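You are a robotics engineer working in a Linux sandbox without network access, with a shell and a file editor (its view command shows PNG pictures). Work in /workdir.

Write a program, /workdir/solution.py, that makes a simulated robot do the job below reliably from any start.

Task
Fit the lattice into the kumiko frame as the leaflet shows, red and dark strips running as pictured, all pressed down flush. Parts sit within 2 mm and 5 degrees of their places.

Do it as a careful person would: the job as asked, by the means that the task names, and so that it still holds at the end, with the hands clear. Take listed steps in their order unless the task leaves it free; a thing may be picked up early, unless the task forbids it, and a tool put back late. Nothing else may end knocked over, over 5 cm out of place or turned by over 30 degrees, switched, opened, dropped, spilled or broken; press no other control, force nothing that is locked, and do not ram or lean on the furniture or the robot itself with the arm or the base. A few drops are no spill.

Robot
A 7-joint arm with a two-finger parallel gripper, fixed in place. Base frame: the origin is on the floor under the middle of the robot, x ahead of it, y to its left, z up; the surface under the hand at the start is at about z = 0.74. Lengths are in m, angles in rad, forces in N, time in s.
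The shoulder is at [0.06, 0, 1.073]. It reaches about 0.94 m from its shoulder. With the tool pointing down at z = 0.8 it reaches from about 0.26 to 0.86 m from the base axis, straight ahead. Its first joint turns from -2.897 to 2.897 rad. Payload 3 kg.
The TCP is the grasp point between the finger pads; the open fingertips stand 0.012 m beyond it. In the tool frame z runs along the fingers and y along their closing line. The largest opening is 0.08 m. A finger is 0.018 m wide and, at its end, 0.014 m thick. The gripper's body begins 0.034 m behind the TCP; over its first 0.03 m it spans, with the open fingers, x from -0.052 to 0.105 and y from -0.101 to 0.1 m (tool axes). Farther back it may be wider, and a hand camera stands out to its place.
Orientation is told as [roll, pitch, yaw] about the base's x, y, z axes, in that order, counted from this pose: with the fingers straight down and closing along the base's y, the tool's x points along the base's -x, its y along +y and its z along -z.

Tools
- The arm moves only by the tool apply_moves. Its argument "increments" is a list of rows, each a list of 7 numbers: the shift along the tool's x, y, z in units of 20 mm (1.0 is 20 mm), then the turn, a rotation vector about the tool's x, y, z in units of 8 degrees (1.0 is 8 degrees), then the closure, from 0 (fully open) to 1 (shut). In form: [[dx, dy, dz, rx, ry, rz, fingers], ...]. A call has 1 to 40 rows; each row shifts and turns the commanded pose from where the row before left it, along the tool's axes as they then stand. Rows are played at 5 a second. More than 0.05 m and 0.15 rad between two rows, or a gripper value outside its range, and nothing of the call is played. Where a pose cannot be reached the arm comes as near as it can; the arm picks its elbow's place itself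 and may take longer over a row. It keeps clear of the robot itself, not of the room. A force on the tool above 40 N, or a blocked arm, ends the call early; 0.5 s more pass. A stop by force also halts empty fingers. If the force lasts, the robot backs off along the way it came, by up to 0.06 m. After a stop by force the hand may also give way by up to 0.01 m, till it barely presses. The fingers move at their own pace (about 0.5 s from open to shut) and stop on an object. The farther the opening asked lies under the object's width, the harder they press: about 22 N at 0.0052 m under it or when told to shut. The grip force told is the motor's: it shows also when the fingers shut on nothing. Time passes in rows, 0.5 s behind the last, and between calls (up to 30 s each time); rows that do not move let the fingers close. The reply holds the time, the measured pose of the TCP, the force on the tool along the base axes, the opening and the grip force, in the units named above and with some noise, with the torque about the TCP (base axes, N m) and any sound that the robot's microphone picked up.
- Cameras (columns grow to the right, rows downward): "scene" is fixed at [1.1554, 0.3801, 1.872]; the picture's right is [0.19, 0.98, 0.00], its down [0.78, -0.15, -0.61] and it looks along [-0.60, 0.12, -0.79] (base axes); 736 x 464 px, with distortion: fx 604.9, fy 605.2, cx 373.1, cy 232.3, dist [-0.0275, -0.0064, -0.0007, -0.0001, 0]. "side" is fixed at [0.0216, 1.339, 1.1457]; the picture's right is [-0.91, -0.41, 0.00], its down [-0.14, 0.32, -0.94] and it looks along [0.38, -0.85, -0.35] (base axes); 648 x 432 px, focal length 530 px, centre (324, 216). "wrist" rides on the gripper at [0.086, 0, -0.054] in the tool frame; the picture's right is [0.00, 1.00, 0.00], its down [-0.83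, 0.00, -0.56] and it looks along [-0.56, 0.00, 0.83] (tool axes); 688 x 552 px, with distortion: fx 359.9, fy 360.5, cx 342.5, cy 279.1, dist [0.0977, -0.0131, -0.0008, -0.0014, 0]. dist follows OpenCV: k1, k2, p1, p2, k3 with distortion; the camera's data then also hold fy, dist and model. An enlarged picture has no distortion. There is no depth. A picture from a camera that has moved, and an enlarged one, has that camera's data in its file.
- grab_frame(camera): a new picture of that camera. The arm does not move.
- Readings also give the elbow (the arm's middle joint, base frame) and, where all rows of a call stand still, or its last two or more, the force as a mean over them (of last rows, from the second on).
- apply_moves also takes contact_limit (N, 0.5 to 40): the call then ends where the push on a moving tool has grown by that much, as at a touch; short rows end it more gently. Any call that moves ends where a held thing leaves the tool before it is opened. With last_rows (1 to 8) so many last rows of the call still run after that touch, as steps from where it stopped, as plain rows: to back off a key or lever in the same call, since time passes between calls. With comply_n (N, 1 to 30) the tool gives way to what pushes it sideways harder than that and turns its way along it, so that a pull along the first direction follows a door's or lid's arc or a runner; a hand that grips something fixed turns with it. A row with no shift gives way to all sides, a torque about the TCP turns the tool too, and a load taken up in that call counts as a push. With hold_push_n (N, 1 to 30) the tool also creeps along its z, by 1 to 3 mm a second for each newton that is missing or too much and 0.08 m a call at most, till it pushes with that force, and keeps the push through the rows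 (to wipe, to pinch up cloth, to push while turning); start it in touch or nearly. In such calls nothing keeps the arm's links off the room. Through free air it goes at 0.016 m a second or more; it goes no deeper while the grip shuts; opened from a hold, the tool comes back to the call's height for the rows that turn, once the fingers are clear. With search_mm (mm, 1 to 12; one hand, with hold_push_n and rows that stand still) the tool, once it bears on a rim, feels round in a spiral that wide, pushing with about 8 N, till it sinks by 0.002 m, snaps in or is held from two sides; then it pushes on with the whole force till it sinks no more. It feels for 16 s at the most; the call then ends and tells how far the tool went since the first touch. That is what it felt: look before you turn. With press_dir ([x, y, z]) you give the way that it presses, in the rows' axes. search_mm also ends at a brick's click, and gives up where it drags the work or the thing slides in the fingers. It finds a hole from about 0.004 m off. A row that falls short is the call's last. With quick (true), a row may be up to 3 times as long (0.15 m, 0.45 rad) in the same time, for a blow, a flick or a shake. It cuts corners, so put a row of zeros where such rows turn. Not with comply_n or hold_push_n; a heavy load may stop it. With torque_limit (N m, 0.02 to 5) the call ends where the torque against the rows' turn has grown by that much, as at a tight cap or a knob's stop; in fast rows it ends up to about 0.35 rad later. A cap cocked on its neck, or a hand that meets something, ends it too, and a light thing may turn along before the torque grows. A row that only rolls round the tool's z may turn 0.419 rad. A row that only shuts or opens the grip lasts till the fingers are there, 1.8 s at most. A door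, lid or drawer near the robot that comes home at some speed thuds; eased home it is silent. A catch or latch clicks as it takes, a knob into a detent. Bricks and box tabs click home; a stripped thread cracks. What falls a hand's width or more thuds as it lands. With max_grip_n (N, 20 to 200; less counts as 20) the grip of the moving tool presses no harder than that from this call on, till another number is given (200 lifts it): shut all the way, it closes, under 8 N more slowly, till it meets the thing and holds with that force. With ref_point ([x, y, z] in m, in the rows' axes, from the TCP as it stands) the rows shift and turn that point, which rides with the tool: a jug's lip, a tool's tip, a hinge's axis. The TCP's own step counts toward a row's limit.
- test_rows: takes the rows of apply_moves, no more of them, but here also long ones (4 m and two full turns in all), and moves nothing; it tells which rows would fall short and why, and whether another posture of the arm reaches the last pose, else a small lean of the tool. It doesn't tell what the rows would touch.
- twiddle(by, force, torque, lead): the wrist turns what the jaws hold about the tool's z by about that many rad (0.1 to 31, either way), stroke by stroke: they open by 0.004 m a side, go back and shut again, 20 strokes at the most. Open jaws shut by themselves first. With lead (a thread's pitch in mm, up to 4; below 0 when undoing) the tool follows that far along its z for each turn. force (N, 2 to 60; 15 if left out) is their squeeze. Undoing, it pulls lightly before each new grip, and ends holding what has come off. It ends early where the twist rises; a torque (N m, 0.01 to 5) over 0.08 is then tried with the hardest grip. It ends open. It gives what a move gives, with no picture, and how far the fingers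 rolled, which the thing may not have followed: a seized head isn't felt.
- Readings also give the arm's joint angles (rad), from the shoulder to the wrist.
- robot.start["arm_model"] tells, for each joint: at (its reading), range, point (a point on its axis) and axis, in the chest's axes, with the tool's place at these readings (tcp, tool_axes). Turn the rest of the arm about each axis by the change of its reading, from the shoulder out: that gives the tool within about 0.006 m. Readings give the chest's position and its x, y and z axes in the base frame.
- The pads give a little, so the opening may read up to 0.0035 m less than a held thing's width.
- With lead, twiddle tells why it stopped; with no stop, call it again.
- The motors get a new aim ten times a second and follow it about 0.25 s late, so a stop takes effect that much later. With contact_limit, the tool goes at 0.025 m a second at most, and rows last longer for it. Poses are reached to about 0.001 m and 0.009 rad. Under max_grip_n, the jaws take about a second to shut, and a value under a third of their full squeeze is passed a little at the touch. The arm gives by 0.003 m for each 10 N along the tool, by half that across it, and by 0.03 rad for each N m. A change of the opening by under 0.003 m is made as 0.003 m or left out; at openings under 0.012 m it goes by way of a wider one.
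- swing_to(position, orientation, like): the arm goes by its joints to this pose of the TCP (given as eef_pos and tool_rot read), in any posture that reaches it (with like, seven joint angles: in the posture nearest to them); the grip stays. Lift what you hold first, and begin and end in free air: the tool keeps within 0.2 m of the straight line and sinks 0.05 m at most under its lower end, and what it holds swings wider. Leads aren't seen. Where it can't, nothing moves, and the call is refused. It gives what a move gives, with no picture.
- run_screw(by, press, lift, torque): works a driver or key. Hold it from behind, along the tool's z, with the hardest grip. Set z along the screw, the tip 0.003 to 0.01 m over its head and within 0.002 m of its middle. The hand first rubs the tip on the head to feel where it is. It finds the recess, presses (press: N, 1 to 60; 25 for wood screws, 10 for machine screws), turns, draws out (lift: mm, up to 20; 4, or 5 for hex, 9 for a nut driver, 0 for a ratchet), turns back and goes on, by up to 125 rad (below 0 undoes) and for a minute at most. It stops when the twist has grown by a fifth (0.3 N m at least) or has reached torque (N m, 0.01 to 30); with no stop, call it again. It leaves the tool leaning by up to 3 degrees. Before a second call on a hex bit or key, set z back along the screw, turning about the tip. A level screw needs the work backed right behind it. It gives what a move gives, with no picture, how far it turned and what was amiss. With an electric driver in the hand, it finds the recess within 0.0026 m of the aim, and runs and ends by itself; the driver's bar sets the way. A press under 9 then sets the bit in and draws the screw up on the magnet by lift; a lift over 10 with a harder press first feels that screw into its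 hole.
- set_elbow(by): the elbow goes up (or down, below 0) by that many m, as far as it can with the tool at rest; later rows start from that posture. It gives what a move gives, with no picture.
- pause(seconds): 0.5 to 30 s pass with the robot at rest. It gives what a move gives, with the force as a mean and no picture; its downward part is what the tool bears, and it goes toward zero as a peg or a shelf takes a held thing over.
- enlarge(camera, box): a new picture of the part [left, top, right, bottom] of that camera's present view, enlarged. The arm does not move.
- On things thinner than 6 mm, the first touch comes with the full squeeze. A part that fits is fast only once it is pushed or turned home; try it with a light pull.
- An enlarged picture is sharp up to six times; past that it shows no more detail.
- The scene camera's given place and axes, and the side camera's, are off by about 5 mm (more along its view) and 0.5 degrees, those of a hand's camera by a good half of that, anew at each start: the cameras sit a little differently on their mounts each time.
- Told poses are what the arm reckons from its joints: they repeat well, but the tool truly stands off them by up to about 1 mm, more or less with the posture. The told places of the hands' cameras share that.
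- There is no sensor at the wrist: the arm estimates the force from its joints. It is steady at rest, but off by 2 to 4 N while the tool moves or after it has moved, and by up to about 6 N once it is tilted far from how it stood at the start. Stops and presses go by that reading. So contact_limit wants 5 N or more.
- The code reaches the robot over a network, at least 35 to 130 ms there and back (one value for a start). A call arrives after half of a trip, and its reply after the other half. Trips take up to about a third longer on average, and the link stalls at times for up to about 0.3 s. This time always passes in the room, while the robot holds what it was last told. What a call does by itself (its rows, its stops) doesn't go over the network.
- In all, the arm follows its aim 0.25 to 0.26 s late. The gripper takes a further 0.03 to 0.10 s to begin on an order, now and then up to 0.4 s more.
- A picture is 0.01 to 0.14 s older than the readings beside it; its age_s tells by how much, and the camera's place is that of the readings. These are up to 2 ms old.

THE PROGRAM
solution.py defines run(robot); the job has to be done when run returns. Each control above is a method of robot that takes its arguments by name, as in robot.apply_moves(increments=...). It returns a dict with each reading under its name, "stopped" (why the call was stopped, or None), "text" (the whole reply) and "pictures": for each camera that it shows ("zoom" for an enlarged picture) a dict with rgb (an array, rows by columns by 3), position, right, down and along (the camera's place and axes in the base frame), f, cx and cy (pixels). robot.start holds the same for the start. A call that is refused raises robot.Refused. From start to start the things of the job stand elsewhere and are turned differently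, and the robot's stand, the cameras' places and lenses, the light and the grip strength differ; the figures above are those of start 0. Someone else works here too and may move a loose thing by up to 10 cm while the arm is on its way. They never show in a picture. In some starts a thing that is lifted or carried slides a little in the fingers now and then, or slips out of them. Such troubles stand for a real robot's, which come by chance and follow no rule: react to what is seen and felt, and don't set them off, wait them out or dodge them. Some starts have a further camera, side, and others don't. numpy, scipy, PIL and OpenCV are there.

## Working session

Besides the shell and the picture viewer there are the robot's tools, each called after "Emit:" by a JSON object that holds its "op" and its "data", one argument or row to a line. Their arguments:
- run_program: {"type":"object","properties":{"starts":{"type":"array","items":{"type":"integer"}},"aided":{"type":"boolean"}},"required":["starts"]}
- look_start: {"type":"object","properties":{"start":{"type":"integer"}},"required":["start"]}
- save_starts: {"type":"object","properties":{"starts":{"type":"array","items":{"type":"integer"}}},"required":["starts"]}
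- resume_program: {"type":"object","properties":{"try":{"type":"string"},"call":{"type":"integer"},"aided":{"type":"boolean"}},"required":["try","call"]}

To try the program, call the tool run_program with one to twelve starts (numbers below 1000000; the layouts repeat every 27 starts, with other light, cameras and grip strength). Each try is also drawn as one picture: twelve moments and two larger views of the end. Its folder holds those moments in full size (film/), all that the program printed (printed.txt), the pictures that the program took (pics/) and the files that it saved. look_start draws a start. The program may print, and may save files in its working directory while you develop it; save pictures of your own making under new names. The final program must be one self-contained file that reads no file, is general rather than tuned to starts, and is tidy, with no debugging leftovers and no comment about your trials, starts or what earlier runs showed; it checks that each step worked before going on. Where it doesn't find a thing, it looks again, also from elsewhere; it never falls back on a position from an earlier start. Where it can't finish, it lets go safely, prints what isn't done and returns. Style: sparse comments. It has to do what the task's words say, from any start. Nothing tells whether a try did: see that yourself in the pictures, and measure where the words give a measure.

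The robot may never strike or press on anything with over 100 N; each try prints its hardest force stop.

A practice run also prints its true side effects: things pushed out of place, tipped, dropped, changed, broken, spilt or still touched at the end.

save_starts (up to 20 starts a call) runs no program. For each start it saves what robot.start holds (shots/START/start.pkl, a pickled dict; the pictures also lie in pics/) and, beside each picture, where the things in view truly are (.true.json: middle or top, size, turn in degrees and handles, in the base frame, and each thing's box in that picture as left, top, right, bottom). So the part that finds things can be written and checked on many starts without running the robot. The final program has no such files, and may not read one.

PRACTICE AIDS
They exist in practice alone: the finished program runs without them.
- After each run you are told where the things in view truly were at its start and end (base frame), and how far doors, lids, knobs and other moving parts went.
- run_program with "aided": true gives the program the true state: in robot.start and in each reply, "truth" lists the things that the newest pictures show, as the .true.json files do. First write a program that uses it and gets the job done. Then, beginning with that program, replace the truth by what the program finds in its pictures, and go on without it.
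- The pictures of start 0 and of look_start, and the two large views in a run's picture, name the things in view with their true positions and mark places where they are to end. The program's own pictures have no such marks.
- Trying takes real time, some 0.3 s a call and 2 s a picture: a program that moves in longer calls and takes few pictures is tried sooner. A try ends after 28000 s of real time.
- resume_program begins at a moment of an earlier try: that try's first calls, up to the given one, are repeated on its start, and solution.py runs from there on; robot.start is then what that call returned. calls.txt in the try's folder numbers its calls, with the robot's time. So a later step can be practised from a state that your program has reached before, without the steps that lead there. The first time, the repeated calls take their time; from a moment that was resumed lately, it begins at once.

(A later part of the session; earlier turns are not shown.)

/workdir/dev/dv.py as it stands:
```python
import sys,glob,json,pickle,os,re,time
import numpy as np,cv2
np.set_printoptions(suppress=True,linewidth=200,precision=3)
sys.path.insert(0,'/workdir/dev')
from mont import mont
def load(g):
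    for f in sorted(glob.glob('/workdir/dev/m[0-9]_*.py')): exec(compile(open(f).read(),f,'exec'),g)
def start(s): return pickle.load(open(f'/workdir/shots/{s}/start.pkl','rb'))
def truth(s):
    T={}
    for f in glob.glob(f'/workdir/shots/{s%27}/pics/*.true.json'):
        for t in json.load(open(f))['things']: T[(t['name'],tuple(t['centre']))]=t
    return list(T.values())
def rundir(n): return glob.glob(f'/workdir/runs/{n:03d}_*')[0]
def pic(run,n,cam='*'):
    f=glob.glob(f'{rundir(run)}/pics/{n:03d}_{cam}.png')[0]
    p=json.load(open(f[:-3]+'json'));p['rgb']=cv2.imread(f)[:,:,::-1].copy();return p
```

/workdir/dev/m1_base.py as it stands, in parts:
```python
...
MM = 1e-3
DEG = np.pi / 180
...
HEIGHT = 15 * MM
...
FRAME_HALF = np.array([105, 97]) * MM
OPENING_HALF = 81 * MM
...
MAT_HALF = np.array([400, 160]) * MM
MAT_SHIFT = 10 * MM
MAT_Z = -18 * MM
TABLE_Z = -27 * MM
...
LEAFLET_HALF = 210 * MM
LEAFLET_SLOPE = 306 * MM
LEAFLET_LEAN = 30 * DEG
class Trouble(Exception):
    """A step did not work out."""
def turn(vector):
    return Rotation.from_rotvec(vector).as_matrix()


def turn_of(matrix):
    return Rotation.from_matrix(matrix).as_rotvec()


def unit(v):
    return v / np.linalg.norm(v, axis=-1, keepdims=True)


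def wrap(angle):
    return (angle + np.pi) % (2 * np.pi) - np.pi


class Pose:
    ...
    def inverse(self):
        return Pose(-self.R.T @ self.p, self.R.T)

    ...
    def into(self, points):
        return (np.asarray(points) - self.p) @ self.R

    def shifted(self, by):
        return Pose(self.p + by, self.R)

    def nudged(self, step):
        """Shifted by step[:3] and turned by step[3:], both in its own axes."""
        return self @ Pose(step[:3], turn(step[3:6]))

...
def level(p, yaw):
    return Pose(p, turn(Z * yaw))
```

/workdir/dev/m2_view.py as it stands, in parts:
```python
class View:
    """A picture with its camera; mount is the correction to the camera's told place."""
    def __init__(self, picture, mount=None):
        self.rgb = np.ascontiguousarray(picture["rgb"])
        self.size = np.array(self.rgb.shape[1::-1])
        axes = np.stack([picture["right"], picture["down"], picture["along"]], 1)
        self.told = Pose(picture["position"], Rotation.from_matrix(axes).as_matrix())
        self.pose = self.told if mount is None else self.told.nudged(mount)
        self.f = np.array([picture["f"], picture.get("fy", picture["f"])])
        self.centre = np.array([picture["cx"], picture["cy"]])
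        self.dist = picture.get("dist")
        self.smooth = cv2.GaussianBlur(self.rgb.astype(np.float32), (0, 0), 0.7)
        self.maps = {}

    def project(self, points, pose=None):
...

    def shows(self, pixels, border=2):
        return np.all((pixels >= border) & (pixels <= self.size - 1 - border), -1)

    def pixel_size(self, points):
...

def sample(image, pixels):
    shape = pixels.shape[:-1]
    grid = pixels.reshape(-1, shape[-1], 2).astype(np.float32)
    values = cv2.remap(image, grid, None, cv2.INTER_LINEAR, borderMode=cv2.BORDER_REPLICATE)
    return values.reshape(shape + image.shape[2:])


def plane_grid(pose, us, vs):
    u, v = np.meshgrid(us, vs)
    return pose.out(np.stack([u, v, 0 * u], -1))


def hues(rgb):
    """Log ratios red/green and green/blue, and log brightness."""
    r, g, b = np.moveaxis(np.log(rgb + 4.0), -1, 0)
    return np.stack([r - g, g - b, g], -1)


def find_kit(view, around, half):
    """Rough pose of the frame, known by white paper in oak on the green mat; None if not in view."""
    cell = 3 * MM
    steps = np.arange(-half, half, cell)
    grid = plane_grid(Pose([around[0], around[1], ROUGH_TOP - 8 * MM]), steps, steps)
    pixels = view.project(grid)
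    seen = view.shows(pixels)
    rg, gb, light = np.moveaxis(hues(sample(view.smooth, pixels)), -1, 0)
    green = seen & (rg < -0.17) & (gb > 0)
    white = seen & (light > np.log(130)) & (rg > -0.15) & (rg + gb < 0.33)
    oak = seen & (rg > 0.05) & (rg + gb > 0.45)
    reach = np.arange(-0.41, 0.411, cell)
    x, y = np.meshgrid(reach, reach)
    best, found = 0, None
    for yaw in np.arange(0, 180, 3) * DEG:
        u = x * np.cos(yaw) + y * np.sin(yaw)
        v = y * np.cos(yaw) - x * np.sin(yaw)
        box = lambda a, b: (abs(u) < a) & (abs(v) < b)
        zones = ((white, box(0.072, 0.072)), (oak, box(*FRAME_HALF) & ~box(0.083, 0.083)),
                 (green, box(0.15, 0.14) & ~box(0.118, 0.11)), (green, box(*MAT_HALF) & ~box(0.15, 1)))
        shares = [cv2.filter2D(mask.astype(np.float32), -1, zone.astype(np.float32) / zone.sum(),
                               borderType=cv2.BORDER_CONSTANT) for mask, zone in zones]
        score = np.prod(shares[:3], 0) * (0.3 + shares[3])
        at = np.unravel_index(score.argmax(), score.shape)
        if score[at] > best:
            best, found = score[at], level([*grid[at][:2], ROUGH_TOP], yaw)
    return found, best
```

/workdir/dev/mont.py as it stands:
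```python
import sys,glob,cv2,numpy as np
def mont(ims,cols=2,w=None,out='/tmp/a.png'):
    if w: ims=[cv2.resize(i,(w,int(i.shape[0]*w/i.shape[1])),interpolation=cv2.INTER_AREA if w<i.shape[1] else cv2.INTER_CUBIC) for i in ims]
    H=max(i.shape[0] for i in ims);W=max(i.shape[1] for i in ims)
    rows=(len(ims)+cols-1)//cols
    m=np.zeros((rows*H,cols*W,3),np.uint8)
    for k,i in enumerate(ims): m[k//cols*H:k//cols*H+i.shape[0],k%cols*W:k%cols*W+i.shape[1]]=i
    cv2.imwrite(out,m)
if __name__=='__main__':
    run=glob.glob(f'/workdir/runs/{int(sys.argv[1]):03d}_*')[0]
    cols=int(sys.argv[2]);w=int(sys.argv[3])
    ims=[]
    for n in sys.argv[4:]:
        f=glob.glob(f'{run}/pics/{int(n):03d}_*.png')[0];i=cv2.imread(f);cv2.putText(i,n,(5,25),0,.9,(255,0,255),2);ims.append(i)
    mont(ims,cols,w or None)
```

View /workdir/runs/004_start19/film.png

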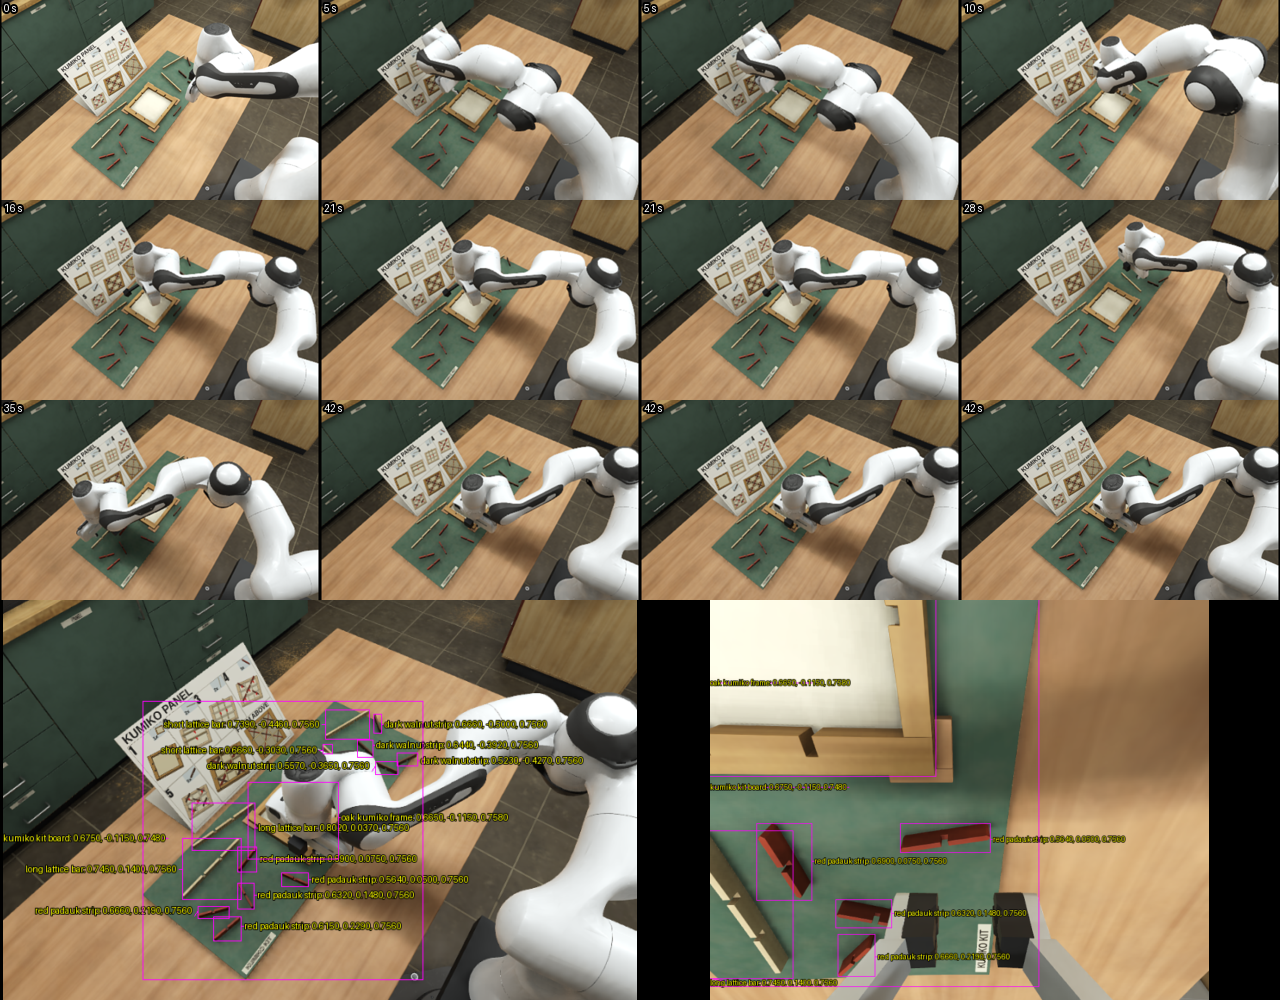

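```bash
cd /workdir/dev; cat > m3_arm.py <<'E'
DOWN = np.diag([-1.0, 1.0, -1.0])
SHOULDER = np.array([0.06, 0, 1.073])
UPPER_ARM, FOREARM, WRIST_BACK, WRIST_ASIDE = 0.3266, 0.3928, 0.207, 0.088
FOREARM_BEND = 12.1 * DEG
WIND_MIDDLE, WIND_RANGE = 0.785, 2.65
FULL_GAP = 80 * MM
TIP = 12 * MM
FINGER_HALF = 9 * MM
CAMERA = Pose([0.086, 0, -0.054], turn(Y * -34 * DEG) @ turn(Z * 90 * DEG))


def hand(p, yaw, pitch=0.0, roll=0.0):
    """Hand pose; the camera looks toward yaw, and straight down at a pitch of 34 degrees."""
    return Pose(p, turn(Z * yaw) @ turn(Y * pitch) @ turn(X * roll) @ DOWN)


def bearing(p):
    return np.arctan2(p[1] - SHOULDER[1], p[0] - SHOULDER[0])


def lean_and_heading(pose):
    """Splits a hand pose; the heading is unwrapped the way the last joint has to go."""
    axis = np.cross(-Z, pose.R[:, 2])
    size = np.linalg.norm(axis)
    lean = axis * np.arctan2(size, -pose.R[2, 2]) / max(size, 1e-12)
    middle = bearing(pose.p) + WIND_MIDDLE
    return lean, middle + wrap(Pose(R=turn(-lean) @ pose.R @ DOWN).yaw - middle)


def heading(pose):
    return lean_and_heading(pose)[1]


def glide(a, b, stride=0.04):
    """Evenly spaced hand poses after a, up to b."""
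    (lean_a, yaw_a), (lean_b, yaw_b) = lean_and_heading(a), lean_and_heading(b)
    swing = abs(yaw_b - yaw_a) + np.linalg.norm(lean_b - lean_a)
    count = int(max(np.linalg.norm(b.p - a.p) / stride, swing / min(0.14, 8 * stride))) + 1
    return [Pose(a.p + t * (b.p - a.p), turn(lean_a + t * (lean_b - lean_a))
                 @ turn(Z * (yaw_a + t * (yaw_b - yaw_a))) @ DOWN)
            for t in np.arange(1, count + 1) / count]


def posture(pose):
    """Elbow, wrist and the reach to spare, with the elbow up."""
    axis = pose.R[:, 2]
    flange = pose.p - WRIST_BACK * axis
    forward = unit(flange - SHOULDER)
    for _ in range(4):
        wrist = flange - WRIST_ASIDE * unit(forward - (forward @ axis) * axis)
        span = np.linalg.norm(wrist - SHOULDER)
        out = (wrist - SHOULDER) / span
        up = unit(Z - out[2] * out)
        ahead = min((span ** 2 + UPPER_ARM ** 2 - FOREARM ** 2) / (2 * span), UPPER_ARM)
        elbow = SHOULDER + ahead * out + np.sqrt(max(UPPER_ARM ** 2 - ahead ** 2, 0)) * up
        forward = turn(np.cross(up, out) * FOREARM_BEND) @ unit(wrist - elbow)
    return elbow, wrist, UPPER_ARM + FOREARM - span


def spare_reach(pose):
    """Below zero where the arm is too short, too folded or wound too far."""
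    if abs(heading(pose) - bearing(pose.p) - WIND_MIDDLE) > WIND_RANGE:
        return -1.0
    spare = posture(pose)[2]
    return spare if spare < 0.46 else -1.0


class Boxes:
    def __init__(self, boxes):
        self.p = np.array([pose.p for pose, _ in boxes])
        self.R = np.array([pose.R for pose, _ in boxes])
        self.half = np.array([half for _, half in boxes])

    def gaps(self, pose, others):
        """Separation, below zero for an overlap, of each box (carried by pose) from each of the others."""
        n, m = len(self.p), len(others.p)
        mine, theirs = pose.R @ self.R, others.R
        a, b = mine.transpose(0, 2, 1)[:, None], theirs.transpose(0, 2, 1)[None]
        crossed = np.cross(a[:, :, :, None], b[:, :, None] + 1e-7 * np.array([1, 2, 3])).reshape(n, m, 9, 3)
        axes = np.concatenate([np.broadcast_to(a, (n, m, 3, 3)), np.broadcast_to(b, (n, m, 3, 3)), unit(crossed)], 2)
        apart = abs(axes @ (others.p - pose.out(self.p)[:, None])[..., None])
        apart -= abs(axes @ mine[:, None]) @ self.half[:, None, :, None]
        apart -= abs(axes @ theirs[None]) @ others.half[None, :, :, None]
        return apart.max((2, 3))

    def distances(self, points):
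        local = np.einsum("nmi,mij->nmj", points[:, None] - self.p, self.R)
        return np.linalg.norm(np.maximum(abs(local) - self.half, 0), axis=-1)


def block(low, high, pose=Pose()):
    low, high = np.array(low, float), np.array(high, float)
    return pose @ Pose((low + high) / 2), abs(high - low) / 2


def corners(box):
    pose, half = box
    return pose.out(np.array(list(itertools.product((-1, 1), repeat=3))) * half)


def finger_blocks(gap):
    return [block((-wide, side * gap / 2, low), (wide, side * (gap / 2 + thick), high))
            for wide, thick, low, high in ((FINGER_HALF, 0.014, -0.008, TIP), (0.0105, 0.027, -0.036, -0.008))
            for side in (-1, 1)]


HAND_BLOCKS = [block((-0.034, -0.102, -0.11), (0.034, 0.102, -0.034)),
               block((-0.053, -0.045, -0.14), (0, 0.045, -0.034)),
               block((0, -0.045, -0.1), (0.115, 0.045, -0.034))]


def arm_balls(pose):
    """Centres and radii of balls around the wrist and the forearm."""
    elbow, wrist, _ = posture(pose)
    axis = pose.R[:, 2]
    across = unit(np.cross(axis, wrist - elbow))
    centres = [pose.p - back * axis for back in (0.13, 0.19, 0.24)]
    centres += [wrist + t * (elbow - wrist) + s * across for t in (0, 0.17, 0.35, 0.6, 1) for s in (-0.055, 0, 0.055)]
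    return np.array(centres), np.r_[[0.052] * 3, [0.058] * 15]


class Arm:
    """Keeps the commanded pose, from which the rows count, and the latest readings."""

    def __init__(self, robot):
        self.robot = robot
        self.mount = np.zeros(6)
        self.read(robot.start)
        self.aim = self.tcp
        self.opening = min(self.gap, FULL_GAP)

    def read(self, reply):
        self.tcp = Pose(reply["eef_pos"], Rotation.from_euler("xyz", reply["tool_rot"]).as_matrix() @ DOWN)
        self.force = np.array(reply["force"])
        self.gap = reply["finger_gap"]
        self.stopped = reply.get("stopped")

    def rows(self, poses):
        rows, last = [], self.aim
        for pose in poses:
            step = last.inverse() @ pose
            rows.append([float(x) for x in (*step.p / 0.02, *turn_of(step.R) / (8 * DEG), 1 - self.opening / FULL_GAP)])
            last = pose
        return rows

    def play(self, poses, **options):
        """Runs through the poses; False if the robot stopped on the way."""
        for first in range(0, len(poses), 40):
            chunk = poses[first:first + 40]
            self.read(self.robot.apply_moves(increments=self.rows(chunk), **options))
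            self.aim = self.tcp if self.stopped else chunk[-1]
            if self.stopped:
                return False
        return True

    def go(self, *goals, stride=0.04, rest=0, **options):
        poses = [self.aim]
        for goal in goals:
            poses += glide(poses[-1], goal, stride)
        return self.play(poses[1:] + poses[-1:] * rest, **options)

    def grip(self, opening):
        self.opening = float(np.clip(opening, 0, FULL_GAP))
        self.play([self.aim] * 2)

    def picture(self, around=None, margin=0.0):
        """A wrist picture, enlarged to the given points if there are any."""
        if around is None:
            picture = self.robot.grab_frame(camera="wrist")["pictures"]["wrist"]
        else:
            lens = View(self.robot.start["pictures"]["wrist"])
            camera = (self.tcp @ CAMERA).nudged(self.mount)
            pixels = lens.project(around, camera)
            pad = margin / camera.into(around)[:, 2].min() * lens.f[0]
            low, high = np.maximum(pixels.min(0) - pad, 0), np.minimum(pixels.max(0) + pad, lens.size)
            half = lens.size / 2 * np.clip(((high - low) / lens.size).max(), 1 / 6, 1)
            middle = np.clip((low + high) / 2, half, lens.size - half)
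            box = [int(x) for x in (*middle - half, *middle + half)]
            picture = self.robot.enlarge(camera="wrist", box=box)["pictures"]["zoom"]
        return self.framed(picture)

    def framed(self, picture):
        view = View(picture, self.mount)
        view.tcp = self.tcp
        for pose, half in finger_blocks(self.gap):
            view.hide(corners((self.tcp @ pose, half + 2 * MM)))
        return view
E
python3 - <<'E'
import re
s=open('m2_view.py').read()
s=s.replace('''        self.maps = {}
''','''        self.hidden = np.zeros(self.rgb.shape[:2], np.uint8)
''')
s=s.replace('''    def shows(self, pixels, border=2):
        return np.all((pixels >= border) & (pixels <= self.size - 1 - border), -1)
''','''    def hide(self, points):
        outline = cv2.convexHull(self.project(points).astype(np.int32))
        cv2.fillConvexPoly(self.hidden, outline, 255)

    def shows(self, pixels):
        inside = np.all((pixels >= 2) & (pixels <= self.size - 3), -1)
        return inside & (sample(self.hidden, pixels) == 0)
''')
s=s.replace('''def sample(image, pixels):
    shape = pixels.shape[:-1]
    grid = pixels.reshape(-1, shape[-1], 2).astype(np.float32)
    values = cv2.remap(image, grid, None, cv2.INTER_LINEAR, borderMode=cv2.BORDER_REPLICATE)
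    return values.reshape(shape + image.shape[2:])
''','''def sample(image, pixels):
    shape = pixels.shape[:-1]
    count = int(np.prod(shape))
    grid = np.zeros((count // 256 + 1, 256, 2), np.float32)
    grid.reshape(-1, 2)[:count] = pixels.reshape(-1, 2)
    values = cv2.remap(image, grid, None, cv2.INTER_LINEAR, borderMode=cv2.BORDER_REPLICATE)
    return values.reshape((-1,) + image.shape[2:])[:count].reshape(shape + image.shape[2:])
''')
s=s.replace('''    return found, best
''','''    return found if best > 0.2 else None
''')
open('m2_view.py','w').write(s)
E
cat > m4_fit.py <<'E'
class Edges:
    """Points along straight edges, given as (start, end, normal of one face, normal of the other)."""

    def __init__(self, segments, spacing):
        rows = []
        for start, end, first, second in segments:
            start, end = np.array(start, float), np.array(end, float)
            count = int(np.ceil(np.linalg.norm(end - start) / spacing))
            step = (end - start) / count
            rows += [(start + (i + 0.5) * step, step, first, second) for i in range(count)]
        table = np.array(rows, float)
        self.at, self.step, self.faces = table[:, 0], table[:, 1], table[:, 2:]


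Sight = namedtuple("Sight", "view edges image")
Trace = namedtuple("Trace", "at normal found noise scale tried")


def trace(sight, camera, reach):
    """Searches across the edges: in a colour image for any step, in a grey one for a fall at the outline."""
    view, edges, image = sight
    facing = np.einsum("nkj,nj->nk", edges.faces, unit(camera.p - edges.at)) > 0
    pixels = view.project(edges.at, camera)
    keep = (facing.any(1) if image.ndim == 3 else facing.sum(1) == 1) & view.shows(pixels)
    keep &= camera.into(edges.at)[:, 2] > 0.02
    at, pixels = edges.at[keep], pixels[keep]
    along = view.project(at + edges.step[keep], camera) - pixels
    normal = unit(along[:, ::-1] * (1, -1) + 1e-9)
    outward = view.project(at + edges.faces[keep].sum(1) * MM, camera) - pixels
    normal *= np.where((normal * outward).sum(1) < 0, -1, 1)[:, None]
    scale = camera.into(at)[:, 2] / view.f[0]
    span = np.maximum(reach / scale, 2)
    count = int(2 * span.max(initial=2)) + 3
    offsets = np.arange(-count, count + 1) / 2
    line = pixels[:, None] + offsets[:, None] * normal[:, None]
    profile = np.mean([sample(image, line + t * along[:, None]) for t in (-0.4, -0.2, 0, 0.2, 0.4)], 0)
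    fall = profile[:, :-4] - profile[:, 4:]
    strength = np.linalg.norm(fall, axis=-1) / 100 if image.ndim == 3 else fall
    offsets = offsets[2:-2]
    middle = strength[:, 1:-1]
    peaks = (middle >= strength[:, :-2]) & (middle > strength[:, 2:]) & view.shows(line[:, 3:-3])
    near = np.maximum(1 - 0.5 * (offsets[1:-1] / span[:, None]) ** 2, 0) * (abs(offsets[1:-1]) <= span[:, None])
    merit = middle * near * peaks
    row, best = np.arange(len(at)), merit.argmax(1) + 1
    before, top, after = (strength[row, best + k] for k in (-1, 0, 1))
    offset = offsets[best] + 0.25 * (before - after) / np.minimum(before - 2 * top + after, -1e-9)
    good = merit.max(1, initial=0) > 0.05
    noise = np.hypot(0.25 + 0.05 / np.maximum(top, 0.05), 0.04 * MM / scale)
    found = pixels + offset[:, None] * normal
    return Trace(at[good], normal[good], found[good], noise[good], scale[good], len(at))


def fit(sights, cameras, spread, reaches, start=None):
    """Least squares on traced edges.

    cameras(x) gives each sight's camera in the axes of its edges, spread the expected size of each x.
    Returns x and, for each sight, the number of edge points that agree and that were looked for.
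    """
    spread = np.array(spread, float)
    x = np.zeros(len(spread)) if start is None else np.array(start, float)
    for reach in reaches:
        traces = [trace(sight, camera, reach) for sight, camera in zip(sights, cameras(x))]
        noise = np.concatenate([t.noise for t in traces])
        tolerance = np.maximum(1.5 * noise, reach / 4 / np.concatenate([t.scale for t in traces]))

        def misses(x):
            return np.concatenate([((sight.view.project(t.at, camera) - t.found) * t.normal).sum(1)
                                   for sight, camera, t in zip(sights, cameras(x), traces)])

        miss = misses(x)
        slopes = np.stack([misses(x + step) - miss for step in np.eye(len(x)) * 1e-5], 1) / 1e-5
        change = np.zeros(len(x))
        for _ in range(6):
            weight = 1 / (1 + ((miss + slopes @ change) / tolerance) ** 2) ** 2 / np.hypot(noise, tolerance) ** 2
            normal = slopes.T @ (weight[:, None] * slopes) + np.diag(spread ** -2)
            change = -np.linalg.solve(normal, slopes.T @ (weight * miss) + x / spread ** 2)
        x = x + change
    agree = abs(miss + slopes @ change) < 2 * tolerance
    ends = np.cumsum([len(t.at) for t in traces])[:-1]
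    return x, np.array([(a.sum(), t.tried) for a, t in zip(np.split(agree, ends), traces)])


def share(counts):
    agreeing, tried = np.reshape(counts, (-1, 2)).sum(0)
    return agreeing / max(tried, 8)


def fit_body(sights, pose, spread, reaches):
    """Refines the pose of the body whose edges the sights hold."""
    x, counts = fit(sights, lambda x: [pose.nudged(x).inverse() @ s.view.pose for s in sights], spread, reaches)
    return pose.nudged(x), counts


def frame_sides():
    """For each side of the frame: outward and along directions, outer half size, and the slots' far end."""
    for sign in (-1, 1):
        yield sign * X, Y, FRAME_HALF[0], LONG.length / 2 + PLAY
        yield sign * Y, X, FRAME_HALF[1], SHORT.length / 2 + PLAY


def frame_outline():
    """Where the oak meets the mat or the paper."""
    segments = []
    for out, along, outer, _ in frame_sides():
        for at, face, foot in ((outer, out, MAT_Z), (OPENING_HALF, -out, -HEIGHT)):
            for z, cap in ((0, Z), (foot, -Z)):
                segments.append((at * out - 0.065 * along + z * Z, at * out + 0.065 * along + z * Z, face, cap))
    return Edges(segments, 6 * MM)


def frame_rim():
    """The edges of the frame's top."""
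    segments = []
    slot = LONG.thick / 2 + PLAY
    for out, along, outer, end in frame_sides():
        segments.append((outer * out - 0.07 * along, outer * out + 0.07 * along, out, Z))
        for low, high in ((-0.08, -0.032), (-0.024, 0.024), (0.032, 0.08)):
            segments.append((OPENING_HALF * out + low * along, OPENING_HALF * out + high * along, -out, Z))
        for at in (-BAR_AT, BAR_AT):
            segments.append((end * out + (at - 2.5 * MM) * along, end * out + (at + 2.5 * MM) * along, -out, Z))
            for side in (-1, 1):
                wall = (at + side * slot) * along
                segments.append(((OPENING_HALF + 0.7 * MM) * out + wall, (end - 0.7 * MM) * out + wall, -side * along, Z))
    return Edges(segments, 2.5 * MM)


FRAME_OUTLINE, FRAME_RIM = frame_outline(), frame_rim()


def warmth(view):
    rg, gb, _ = np.moveaxis(hues(view.smooth), -1, 0)
    return (rg + gb).astype(np.float32)


def calibrate(views, kit):
    """Finds the frame and the camera's true mount together, from views around the frame."""
    def cameras(x):
        back = kit.nudged(x[:6]).inverse()
        return [back @ view.told.nudged(x[6:]) for view in views]

    spread = [0.02, 0.02, 0.01, 0.002, 0.002, 0.05] + [0.004] * 3 + [0.006] * 3
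    rough = [Sight(view, FRAME_OUTLINE, warmth(view)) for view in views]
    x, _ = fit(rough, cameras, spread, np.array([20, 14, 8, 4, 2]) * MM)
    fine = [Sight(view, FRAME_RIM, view.smooth) for view in views]
    x, counts = fit(fine, cameras, spread, np.array([1.5, 1.2, 1, 0.8]) * MM, x)
    return kit.nudged(x[:6]), x[6:], share(counts)
E
cat > t_cal.py <<'E'
from dv import *
load(globals())
L=pickle.load(open('../runs/004_start19/log.pkl','rb'))
p=L[0];print((Pose(p['tcp'],p['R']).inverse()@View(p).told).R,CAMERA.R)
class A(Arm):
    def __init__(s): s.mount=np.zeros(6)
a=A();V=[]
for i in (0,5,7,9,27,21):
    p=L[i];a.tcp=Pose(p['tcp'],p['R']);a.gap=p['gap'];V.append(a.framed(p))
k=find_kit(V[0],(.66,-.1),.2);print(k.p,k.yaw/DEG)
t=time.time();k,m,sh=calibrate(V[:4],k);print(k.p,turn_of(k.R)/DEG,m*1e3,sh,time.time()-t)
a.mount=m;ims=[]
for i in (0,5,27,21):
    p=L[i];a.tcp=Pose(p['tcp'],p['R']);a.gap=p['gap'];v=a.framed(p);im=v.rgb[:,:,::-1].copy()
    cv2.drawContours(im,cv2.findContours(v.hidden,0,1)[0],-1,(255,0,255),1)
    for u in v.project(k.out(FRAME_RIM.at)): cv2.circle(im,tuple(np.round(u).astype(int)),0,(255,0,0),-1)
    ims.append(im)
mont(ims,2)
E
rm -f /tmp/a.png; python3 t_cal.py
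```

```text
[[-0.001 -0.827 -0.563]
 [ 1.    -0.001 -0.001]
 [ 0.    -0.563  0.827]] [[ 0.    -0.829 -0.559]
 [ 1.     0.     0.   ]
 [ 0.    -0.559  0.829]]
[ 0.667 -0.114  0.767] 89.99999999999999
[ 0.666 -0.116  0.767] [-0.161 -0.003 89.81 ] [-2.135 -3.353  4.292  0.837 -3.016  5.982] 0.9802884615384615 0.13820266723632812
```

View /tmp/a.png

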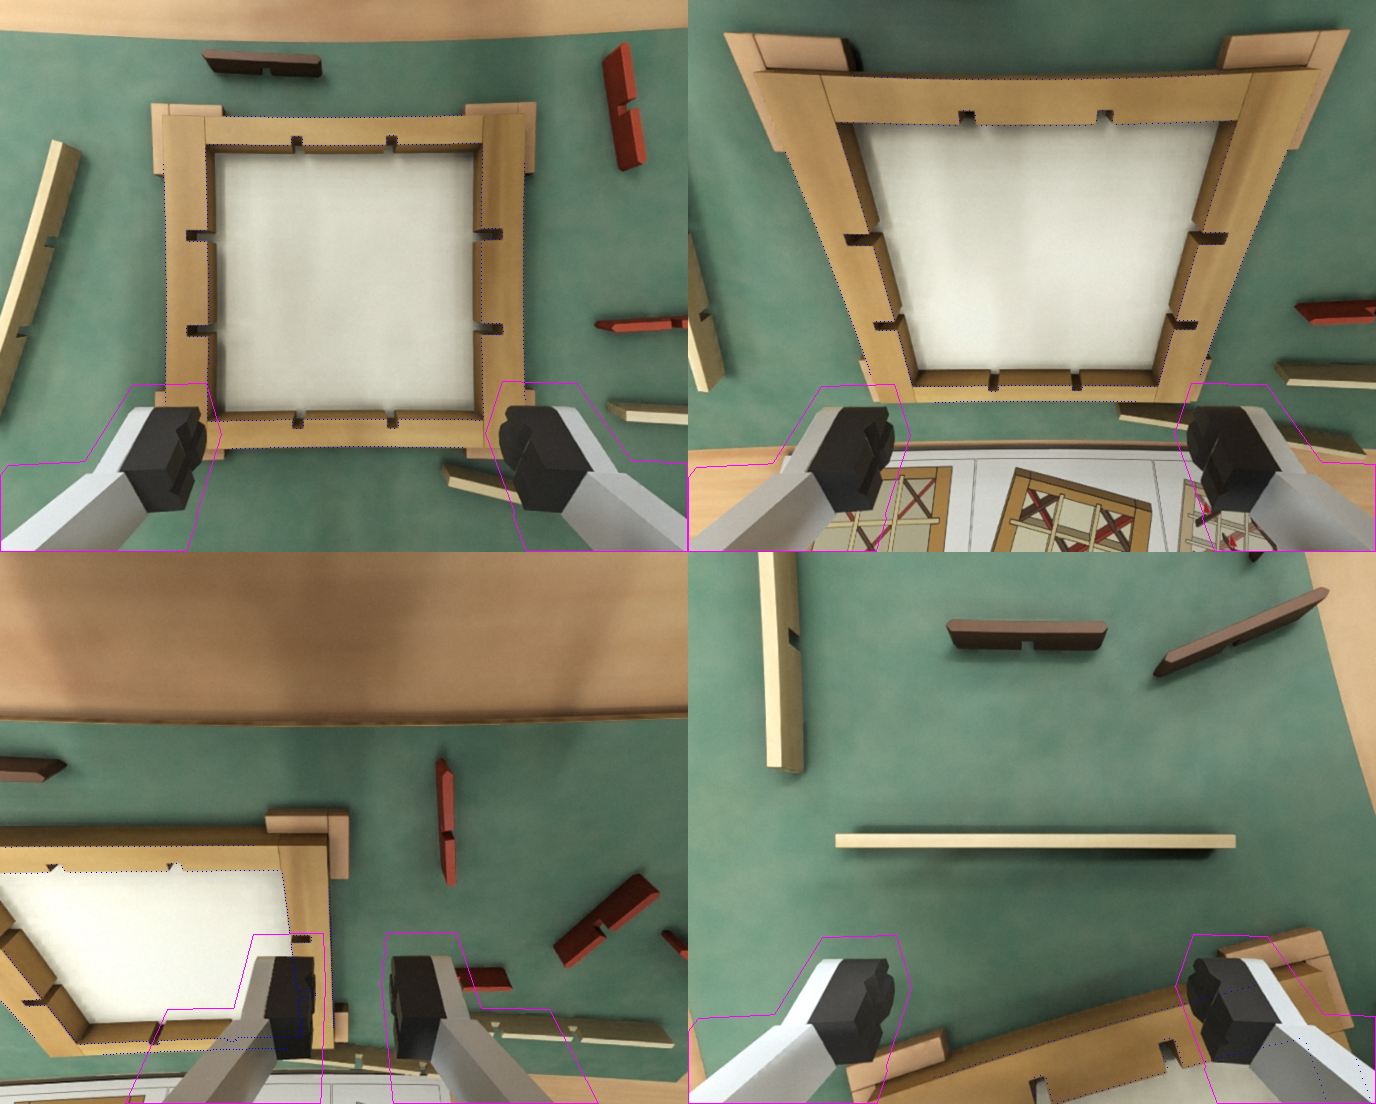

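```bash
cd /workdir/dev; cat > m6_room.py <<'E'
def whiteness(rgb):
    rg, gb, light = np.moveaxis(hues(rgb), -1, 0)
    return (rg > -0.17) & (rg + gb < 0.3) & (light > np.log(70))


def leaflet_face(foot):
    return foot @ Pose(R=turn(X * (90 * DEG - LEAFLET_LEAN)))


def leaflet_foot(kit):
    return kit @ Pose([0, MAT_SHIFT + MAT_HALF[1] + 0.018, TABLE_Z])


def share_white(views, points):
    """For each row of points, the share of their sightings that is white."""
    white, seen = 0, 0
    for view in views:
        pixels = view.project(points)
        shown = view.shows(pixels)
        white = white + (whiteness(sample(view.smooth, pixels)) & shown).sum(-1)
        seen = seen + shown.sum(-1)
    return white / (seen + 10)


def face_leaflet(views, kit):
    """The kit, turned so that v points to the leaflet."""
    def score(pose):
        sheet = plane_grid(leaflet_face(leaflet_foot(pose)), np.linspace(-0.19, 0.19, 30), np.linspace(0.02, 0.29, 20))
        return sum(share_white([view], sheet.reshape(-1, 3)) for view in views)

    return max((kit, kit @ level((0, 0, 0), np.pi)), key=score)


def find_leaflet(views, foot):
    """Refines the leaflet's place by its white border."""
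    def border(inset):
        side = np.linspace(0.01, LEAFLET_SLOPE - 0.01, 20)
        lines = [np.c_[0 * side + s * (LEAFLET_HALF - inset), side, 0 * side] for s in (-1, 1)]
        across = np.linspace(-0.2, 0.2, 40)
        return np.concatenate(lines + [np.c_[across, 0 * across + inset, 0 * across]])

    for shift, swing, count in ((0.12, 0.2, 8), (0.02, 0.04, 4), (0.006, 0.012, 3)):
        steps = np.linspace(-1, 1, 2 * count + 1)
        options = [foot @ level((a * shift, b * shift, 0), c * swing) for a, b, c in itertools.product(steps, repeat=3)]
        inner, outer = (np.array([leaflet_face(o).out(points) for o in options])
                        for points in (border(s * max(shift / count, 4 * MM)) for s in (1, -1)))
        foot = options[np.argmax(share_white(views, inner) - share_white(views, outer))]
    return foot


HAND = Boxes(HAND_BLOCKS)


class Room:
    """What is known to stand where, and how the hand gets around it."""

    def __init__(self, arm):
        self.arm = arm
        self.kit = self.leaflet = None
        self.loose = []

    def fixtures(self):
        rim = FRAME_HALF + 0.011
        boxes = [block((-2, -2, TABLE_Z - 0.2), (2, 2, TABLE_Z), self.kit),
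                 block((*-MAT_HALF, TABLE_Z), (*MAT_HALF, MAT_Z), self.kit @ Pose(Y * MAT_SHIFT)),
                 block((-LEAFLET_HALF - 0.004, -0.002, -0.006), (LEAFLET_HALF + 0.004, LEAFLET_SLOPE + 0.004, 0.003),
                       leaflet_face(self.leaflet)),
                 block((-LEAFLET_HALF, 0.14, 0), (LEAFLET_HALF, 0.2, 0.24), self.leaflet),
                 block((*-FRAME_HALF, MAT_Z), (*FRAME_HALF, -HEIGHT), self.kit)]
        for out, along, outer, _ in frame_sides():
            wide = along * (along[:2] @ FRAME_HALF)
            boxes.append(block(OPENING_HALF * out - wide + MAT_Z * Z, outer * out + wide, self.kit))
        for signs in itertools.product((-1, 1), repeat=2):
            boxes.append(block((*(rim - 0.05) * signs, MAT_Z), (*rim * signs, -9 * MM), self.kit))
        return boxes

    def obstacles(self, but=None):
        return Boxes(self.fixtures() + [part.box for part in self.loose if part is not but])

    @staticmethod
    def clearance(pose, carried, obstacles):
        """Room to spare for the fingers with what they carry, the hand and the arm."""
        centres, radii = arm_balls(pose)
        return min(carried.gaps(pose, obstacles).min(), HAND.gaps(pose, obstacles).min() - 3 * MM,
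                   (obstacles.distances(centres).min(1) - radii).min() - 6 * MM)

    def travel(self, goal, load=None, stride=0.04, rest=0):
        """Goes to goal by the lowest free way; load is the held part's box in the hand's axes."""
        arm, obstacles = self.arm, self.obstacles()
        carried = Boxes(finger_blocks(max(arm.gap, arm.opening)) + ([load] if load else []))
        need = min(6 * MM, *(self.clearance(end, carried, obstacles) - 0.5 * MM for end in (arm.aim, goal)))

        def raised(pose, height):
            return pose.shifted(Z * max(self.kit.p[2] + height - pose.p[2], 0))

        def drawn_in(pose):
            u, v, z = self.kit.into(pose.p)
            p = self.kit.out([u, min(v, -0.02), z])
            out = (p - SHOULDER) * (1, 1, 0)
            return Pose(p - out * max(1 - 0.68 / np.linalg.norm(out), 0), pose.R)

        def free(way):
            poses = [pose for a, b in zip([arm.aim] + way, way) for pose in glide(a, b, 0.015)]
            return all(spare_reach(pose) > -1 * MM for pose in poses) and all(
                self.clearance(pose, carried, obstacles) >= need for pose in poses)

        for height in (0.03, 0.06, 0.13, 0.2, 0.3):
            a, b = raised(arm.aim, height), raised(goal, height)
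            for way in ([a, b, goal], [a, drawn_in(a), drawn_in(b), b, goal]):
                way = [pose for last, pose in zip([arm.aim] + way, way) if distance(last, pose) > 1e-6]
                if free(way):
                    if not arm.go(*way, stride=stride, rest=rest):
                        raise Trouble(f"stopped on the way: {arm.stopped}")
                    return
        raise Trouble("no free way for the hand")

    def viewpoint(self, eye, target, spread=0.3):
        """A free hand pose with the camera near eye and the target clear of the fingers."""
        obstacles, fingers = self.obstacles(), Boxes(finger_blocks(FULL_GAP))
        now = heading(self.arm.aim)
        options = []
        for pull, yaw, pitch in itertools.product((0, 0.04, 0.08, 0.14), now + np.arange(12) * 30 * DEG, (0, 17, 34)):
            R = hand((0, 0, 0), yaw, pitch * DEG).R
            pose = Pose(eye - pull * unit((eye - SHOULDER) * (1, 1, 0)) - R @ CAMERA.p, R)
            x, y, z = (pose @ CAMERA).into(target)
            if abs(x) < 1.4 * spread * z and -0.1 - spread < y / z < min(spread - 0.1, 0.1):
                options.append((abs(heading(pose) - now) + 40 * pull + 0.01 * pitch, pose))
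        for _, pose in sorted(options, key=lambda option: option[0]):
            if spare_reach(pose) > 0.012 and self.clearance(pose, fingers, obstacles) > 0.015:
                return pose
        return None

    def view(self, eye, target, spread=0.3, around=None):
        pose = self.viewpoint(eye, target, spread)
        if pose is None:
            return []
        self.travel(pose, rest=1)
        return [self.arm.picture(around)]

    def locate(self):
        """Finds the kit and the leaflet, and how the wrist camera sits."""
        arm = self.arm
        arm.grip(FULL_GAP)
        arm.go(arm.aim.shifted(Z * max(1.08 - arm.aim.p[2], 0.005)))
        scene = View(arm.robot.grab_frame(camera="scene")["pictures"]["scene"])
        hint = find_kit(scene, (0.5, 0.1), 0.75)
        spots = [] if hint is None else [hint.p]
        spots += [SHOULDER + 0.6 * turn(Z * a * DEG) @ X for a in (0, 40, -40, 80, -80)]
        for spot in spots:
            pose = hand((*spot[:2], 1.08), bearing(spot), 25 * DEG)
            arm.go(pose.shifted(0.03 * pose.R[:, 2] * (1, 1, 0)), rest=1)
            first = arm.picture()
            kit = find_kit(first, spot, 0.4)
            if kit is not None:
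                break
        else:
            raise Trouble("the frame is not in view")
        self.kit = face_leaflet([scene, first], kit)
        self.leaflet = leaflet_foot(self.kit)
        views = [first]
        for angle, pitch, height in ((-1, 0, 0.13), (0, 34, 0.14), (0.8, 0, 0.12), (2.6, 0, 0.13)):
            self.travel(hand(self.kit.p + Z * height, bearing(self.kit.p) + angle, pitch * DEG), rest=1)
            views.append(arm.picture())
        self.kit, arm.mount, quality = calibrate(views, self.kit)
        if quality < 0.6:
            raise Trouble("the frame's edges are not found")
        for view in views:
            view.pose = view.told.nudged(arm.mount)
        return views

    def sweep(self):
        """Views from above that cover the mat and its surroundings."""
        stops = [(0.42, 0.06), (0.3, -0.1), (0.17, 0.08), (0, -0.1), (-0.17, 0.08), (-0.3, -0.1), (-0.42, 0.06)]
        views = []
        for u, v in stops:
            views += self.view(self.kit.out([u, v, 0.3]), self.kit.out([0.95 * u, 0.5 * v, MAT_Z]), 0.2)
        return views
E
cat >> m1_base.py <<'E'


def distance(a, b):
    """A shift and a turn in one number, with a radian as 0.1 m."""
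    return np.linalg.norm(a.p - b.p) + 0.1 * np.linalg.norm(turn_of(a.R.T @ b.R))
E
cat > build.sh <<'E'
#!/bin/bash
# build.sh [hook files...]: concatenates the modules (and dev-only hooks) into solution.py
cd /workdir/dev
python3 - "$@" <<'P'
import sys,glob
parts=[open(f).read().strip('\n') for f in sorted(glob.glob('m[0-9]_*.py'))+sys.argv[1:]]
open('../solution.py','w').write('\n\n\n'.join(parts)+'\n')
P
python3 -m py_compile ../solution.py && wc -l ../solution.py
E
chmod +x build.sh
cat > h_log.py <<'E'
import pickle, time, traceback
np.set_printoptions(suppress=True, linewidth=200, precision=3)
LOG = []
_framed = Arm.framed
def framed(self, picture):
    view = _framed(self, picture)
    view.n = len(LOG)
    LOG.append(dict(pic={k: v for k, v in picture.items() if k != 'rgb'}, png=cv2.imencode('.png', picture['rgb'])[1], tcp=(self.tcp.p, self.tcp.R), gap=self.gap, mount=self.mount.copy()))
    return view
Arm.framed = framed
def save_log(**more):
    pickle.dump(dict(views=LOG, **more), open('log.pkl', 'wb'))
def pr(p): return (p.p, p.R)
E
cat > h_survey.py <<'E'
def run(robot):
    arm = Arm(robot); room = Room(arm)
    try:
        views = room.locate()
        print('kit', room.kit.p, turn_of(room.kit.R) / DEG, 'mount', arm.mount * 1e3)
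        views += room.sweep()
        t = time.time(); room.leaflet = find_leaflet(views, room.leaflet)
        print('leaflet', room.kit.into(room.leaflet.p), wrap(room.leaflet.yaw - room.kit.yaw) / DEG, len(views), time.time() - t)
    except Exception:
        traceback.print_exc(file=__import__('sys').stdout)
    save_log(kit=pr(room.kit), leaflet=pr(room.leaflet), mount=arm.mount)
E
./build.sh h_log.py h_survey.py
```

```text
729 ../solution.py
```

Emit:
{"op": "run_program", "data": {
  "starts": [18,10],
  "aided": true
}}

```text
start 18: the program ran to its end; ended at 41 s after 27 calls; force stops 0; side effects: none; picture: runs/009_start18/film.png
truly, at the start (base frame, m): long lattice bar middle [0.639, 0.158, 0.756], turned 136.0 degrees; short lattice bar middle [0.231, 0.704, 0.743], turned 51.0 degrees; long lattice bar middle [0.668, 0.187, 0.756], turned 134.0 degrees; short lattice bar middle [0.314, 0.437, 0.756], turned 133.0 degrees; red padauk strip middle [0.598, 0.136, 0.756], turned -55.0 degrees; dark walnut strip middle [0.233, 0.571, 0.756], turned 75.0 degrees; red padauk strip middle [0.766, 0.194, 0.756], turned 109.0 degrees; dark walnut strip middle [0.294, 0.546, 0.756], turned -163.0 degrees; red padauk strip middle [0.694, 0.377, 0.756], turned -167.0 degrees; dark walnut strip middle [0.352, 0.651, 0.756], turned 123.0 degrees; red padauk strip middle [0.841, 0.334, 0.756], turned 51.0 degrees; dark walnut strip middle [0.4, 0.744, 0.756], turned -80.0 degrees; red padauk strip middle [0.64, 0.524, 0.756], turned -62.0 degrees; dark walnut strip middle [0.424, 0.651, 0.756], turned 128.0 degrees; kumiko leaflet middle [0.358, 0.196, 0.873], turned 137.0 degrees
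truly, at the end (base frame, m): long lattice bar middle [0.639, 0.158, 0.756], turned 136.0 degrees; short lattice bar middle [0.231, 0.704, 0.743], turned 51.0 degrees; long lattice bar middle [0.668, 0.187, 0.756], turned 134.0 degrees; short lattice bar middle [0.314, 0.437, 0.756], turned 133.0 degrees; red padauk strip middle [0.598, 0.136, 0.756], turned -55.0 degrees; dark walnut strip middle [0.233, 0.571, 0.756], turned 75.0 degrees; red padauk strip middle [0.766, 0.194, 0.756], turned 109.0 degrees; dark walnut strip middle [0.294, 0.546, 0.756], turned -163.0 degrees; red padauk strip middle [0.694, 0.377, 0.756], turned -167.0 degrees; dark walnut strip middle [0.352, 0.651, 0.756], turned 123.0 degrees; red padauk strip middle [0.841, 0.334, 0.756], turned 51.0 degrees; dark walnut strip middle [0.4, 0.744, 0.756], turned -80.0 degrees; red padauk strip middle [0.64, 0.524, 0.756], turned -62.0 degrees; dark walnut strip middle [0.424, 0.651, 0.756], turned 128.0 degrees; kumiko leaflet middle [0.358, 0.196, 0.873], turned 137.0 degrees
kit [0.544 0.424 0.767] [  0.131  -0.016 134.767] mount [-2.736  0.665 -1.571 -5.226 -1.521 -0.755]
leaflet [-0.026  0.198 -0.027] 1.7225075733447093 12 1.4233934879302979

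start 10: the program ran to its end; ended at 39 s after 27 calls; force stops 0; side effects: none; picture: runs/009_start10/film.png
truly, at the start (base frame, m): long lattice bar middle [0.787, 0.19, 0.756], turned -89.0 degrees; short lattice bar middle [0.787, -0.32, 0.756], turned -91.0 degrees; long lattice bar middle [0.745, 0.19, 0.756], turned -92.0 degrees; short lattice bar middle [0.745, -0.32, 0.756], turned -89.0 degrees; red padauk strip middle [0.823, 0.106, 0.756], turned 98.0 degrees; dark walnut strip middle [0.666, -0.228, 0.756], turned -86.0 degrees; red padauk strip middle [0.69, 0.235, 0.756], turned -96.0 degrees; dark walnut strip middle [0.849, -0.364, 0.742], turned -83.0 degrees; red padauk strip middle [0.503, -0.09, 0.747], turned 96.0 degrees; dark walnut strip middle [0.533, -0.392, 0.756], turned 179.0 degrees; red padauk strip middle [0.542, 0.207, 0.756], turned 103.0 degrees; dark walnut strip middle [0.677, -0.354, 0.756], turned 27.0 degrees; red padauk strip middle [0.699, 0.314, 0.756], turned 157.0 degrees; dark walnut strip middle [0.549, -0.304, 0.756], turned 26.0 degrees; oak kumiko frame middle [0.665, -0.065, 0.758], turned -90.0 degrees; kumiko kit board middle [0.675, -0.065, 0.748], turned -90.0 degrees
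truly, at the end (base frame, m): long lattice bar middle [0.787, 0.19, 0.756], turned -89.0 degrees; short lattice bar middle [0.787, -0.32, 0.756], turned -91.0 degrees; long lattice bar middle [0.745, 0.19, 0.756], turned -92.0 degrees; short lattice bar middle [0.745, -0.32, 0.756], turned -89.0 degrees; red padauk strip middle [0.823, 0.106, 0.756], turned 98.0 degrees; dark walnut strip middle [0.666, -0.228, 0.756], turned -86.0 degrees; red padauk strip middle [0.69, 0.235, 0.756], turned -96.0 degrees; dark walnut strip middle [0.849, -0.364, 0.742], turned -83.0 degrees; red padauk strip middle [0.503, -0.09, 0.747], turned 96.0 degrees; dark walnut strip middle [0.533, -0.392, 0.756], turned 179.0 degrees; red padauk strip middle [0.542, 0.207, 0.756], turned 103.0 degrees; dark walnut strip middle [0.677, -0.354, 0.756], turned 27.0 degrees; red padauk strip middle [0.699, 0.314, 0.756], turned 157.0 degrees; dark walnut strip middle [0.549, -0.304, 0.756], turned 26.0 degrees
kit [ 0.666 -0.065  0.767] [  0.001   0.053 -90.094] mount [-4.048  1.052 -0.081 -0.713 -2.011  1.189]
leaflet [ 0.023  0.189 -0.027] -0.8804541411967405 12 1.4110078811645508
```

```bash
cd /workdir/dev; cat >> dv.py <<'E'
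def loadlog(g,n,s):
    L=pickle.load(open(f'/workdir/runs/{n:03d}_start{s}/log.pkl','rb'))
    a=g['Arm'].__new__(g['Arm']);V=[]
    for e in L['views']:
        a.mount=L.get('mount',e['mount']);a.tcp=g['Pose'](*e['tcp']);a.gap=e['gap']
        p=dict(e['pic']);p['rgb']=cv2.imdecode(e['png'],1);v=a.framed(p);v.gap=a.gap;v.tag=e.get('tag');V.append(v)
    return L,V,a
E
rm -f /tmp/a.png; python3 - <<'E'
from dv import *
load(globals())
L,V,a=loadlog(globals(),9,18)
mont([v.rgb[:,:,::-1] for v in V],4,470)
E
```

```text
(no output)
```

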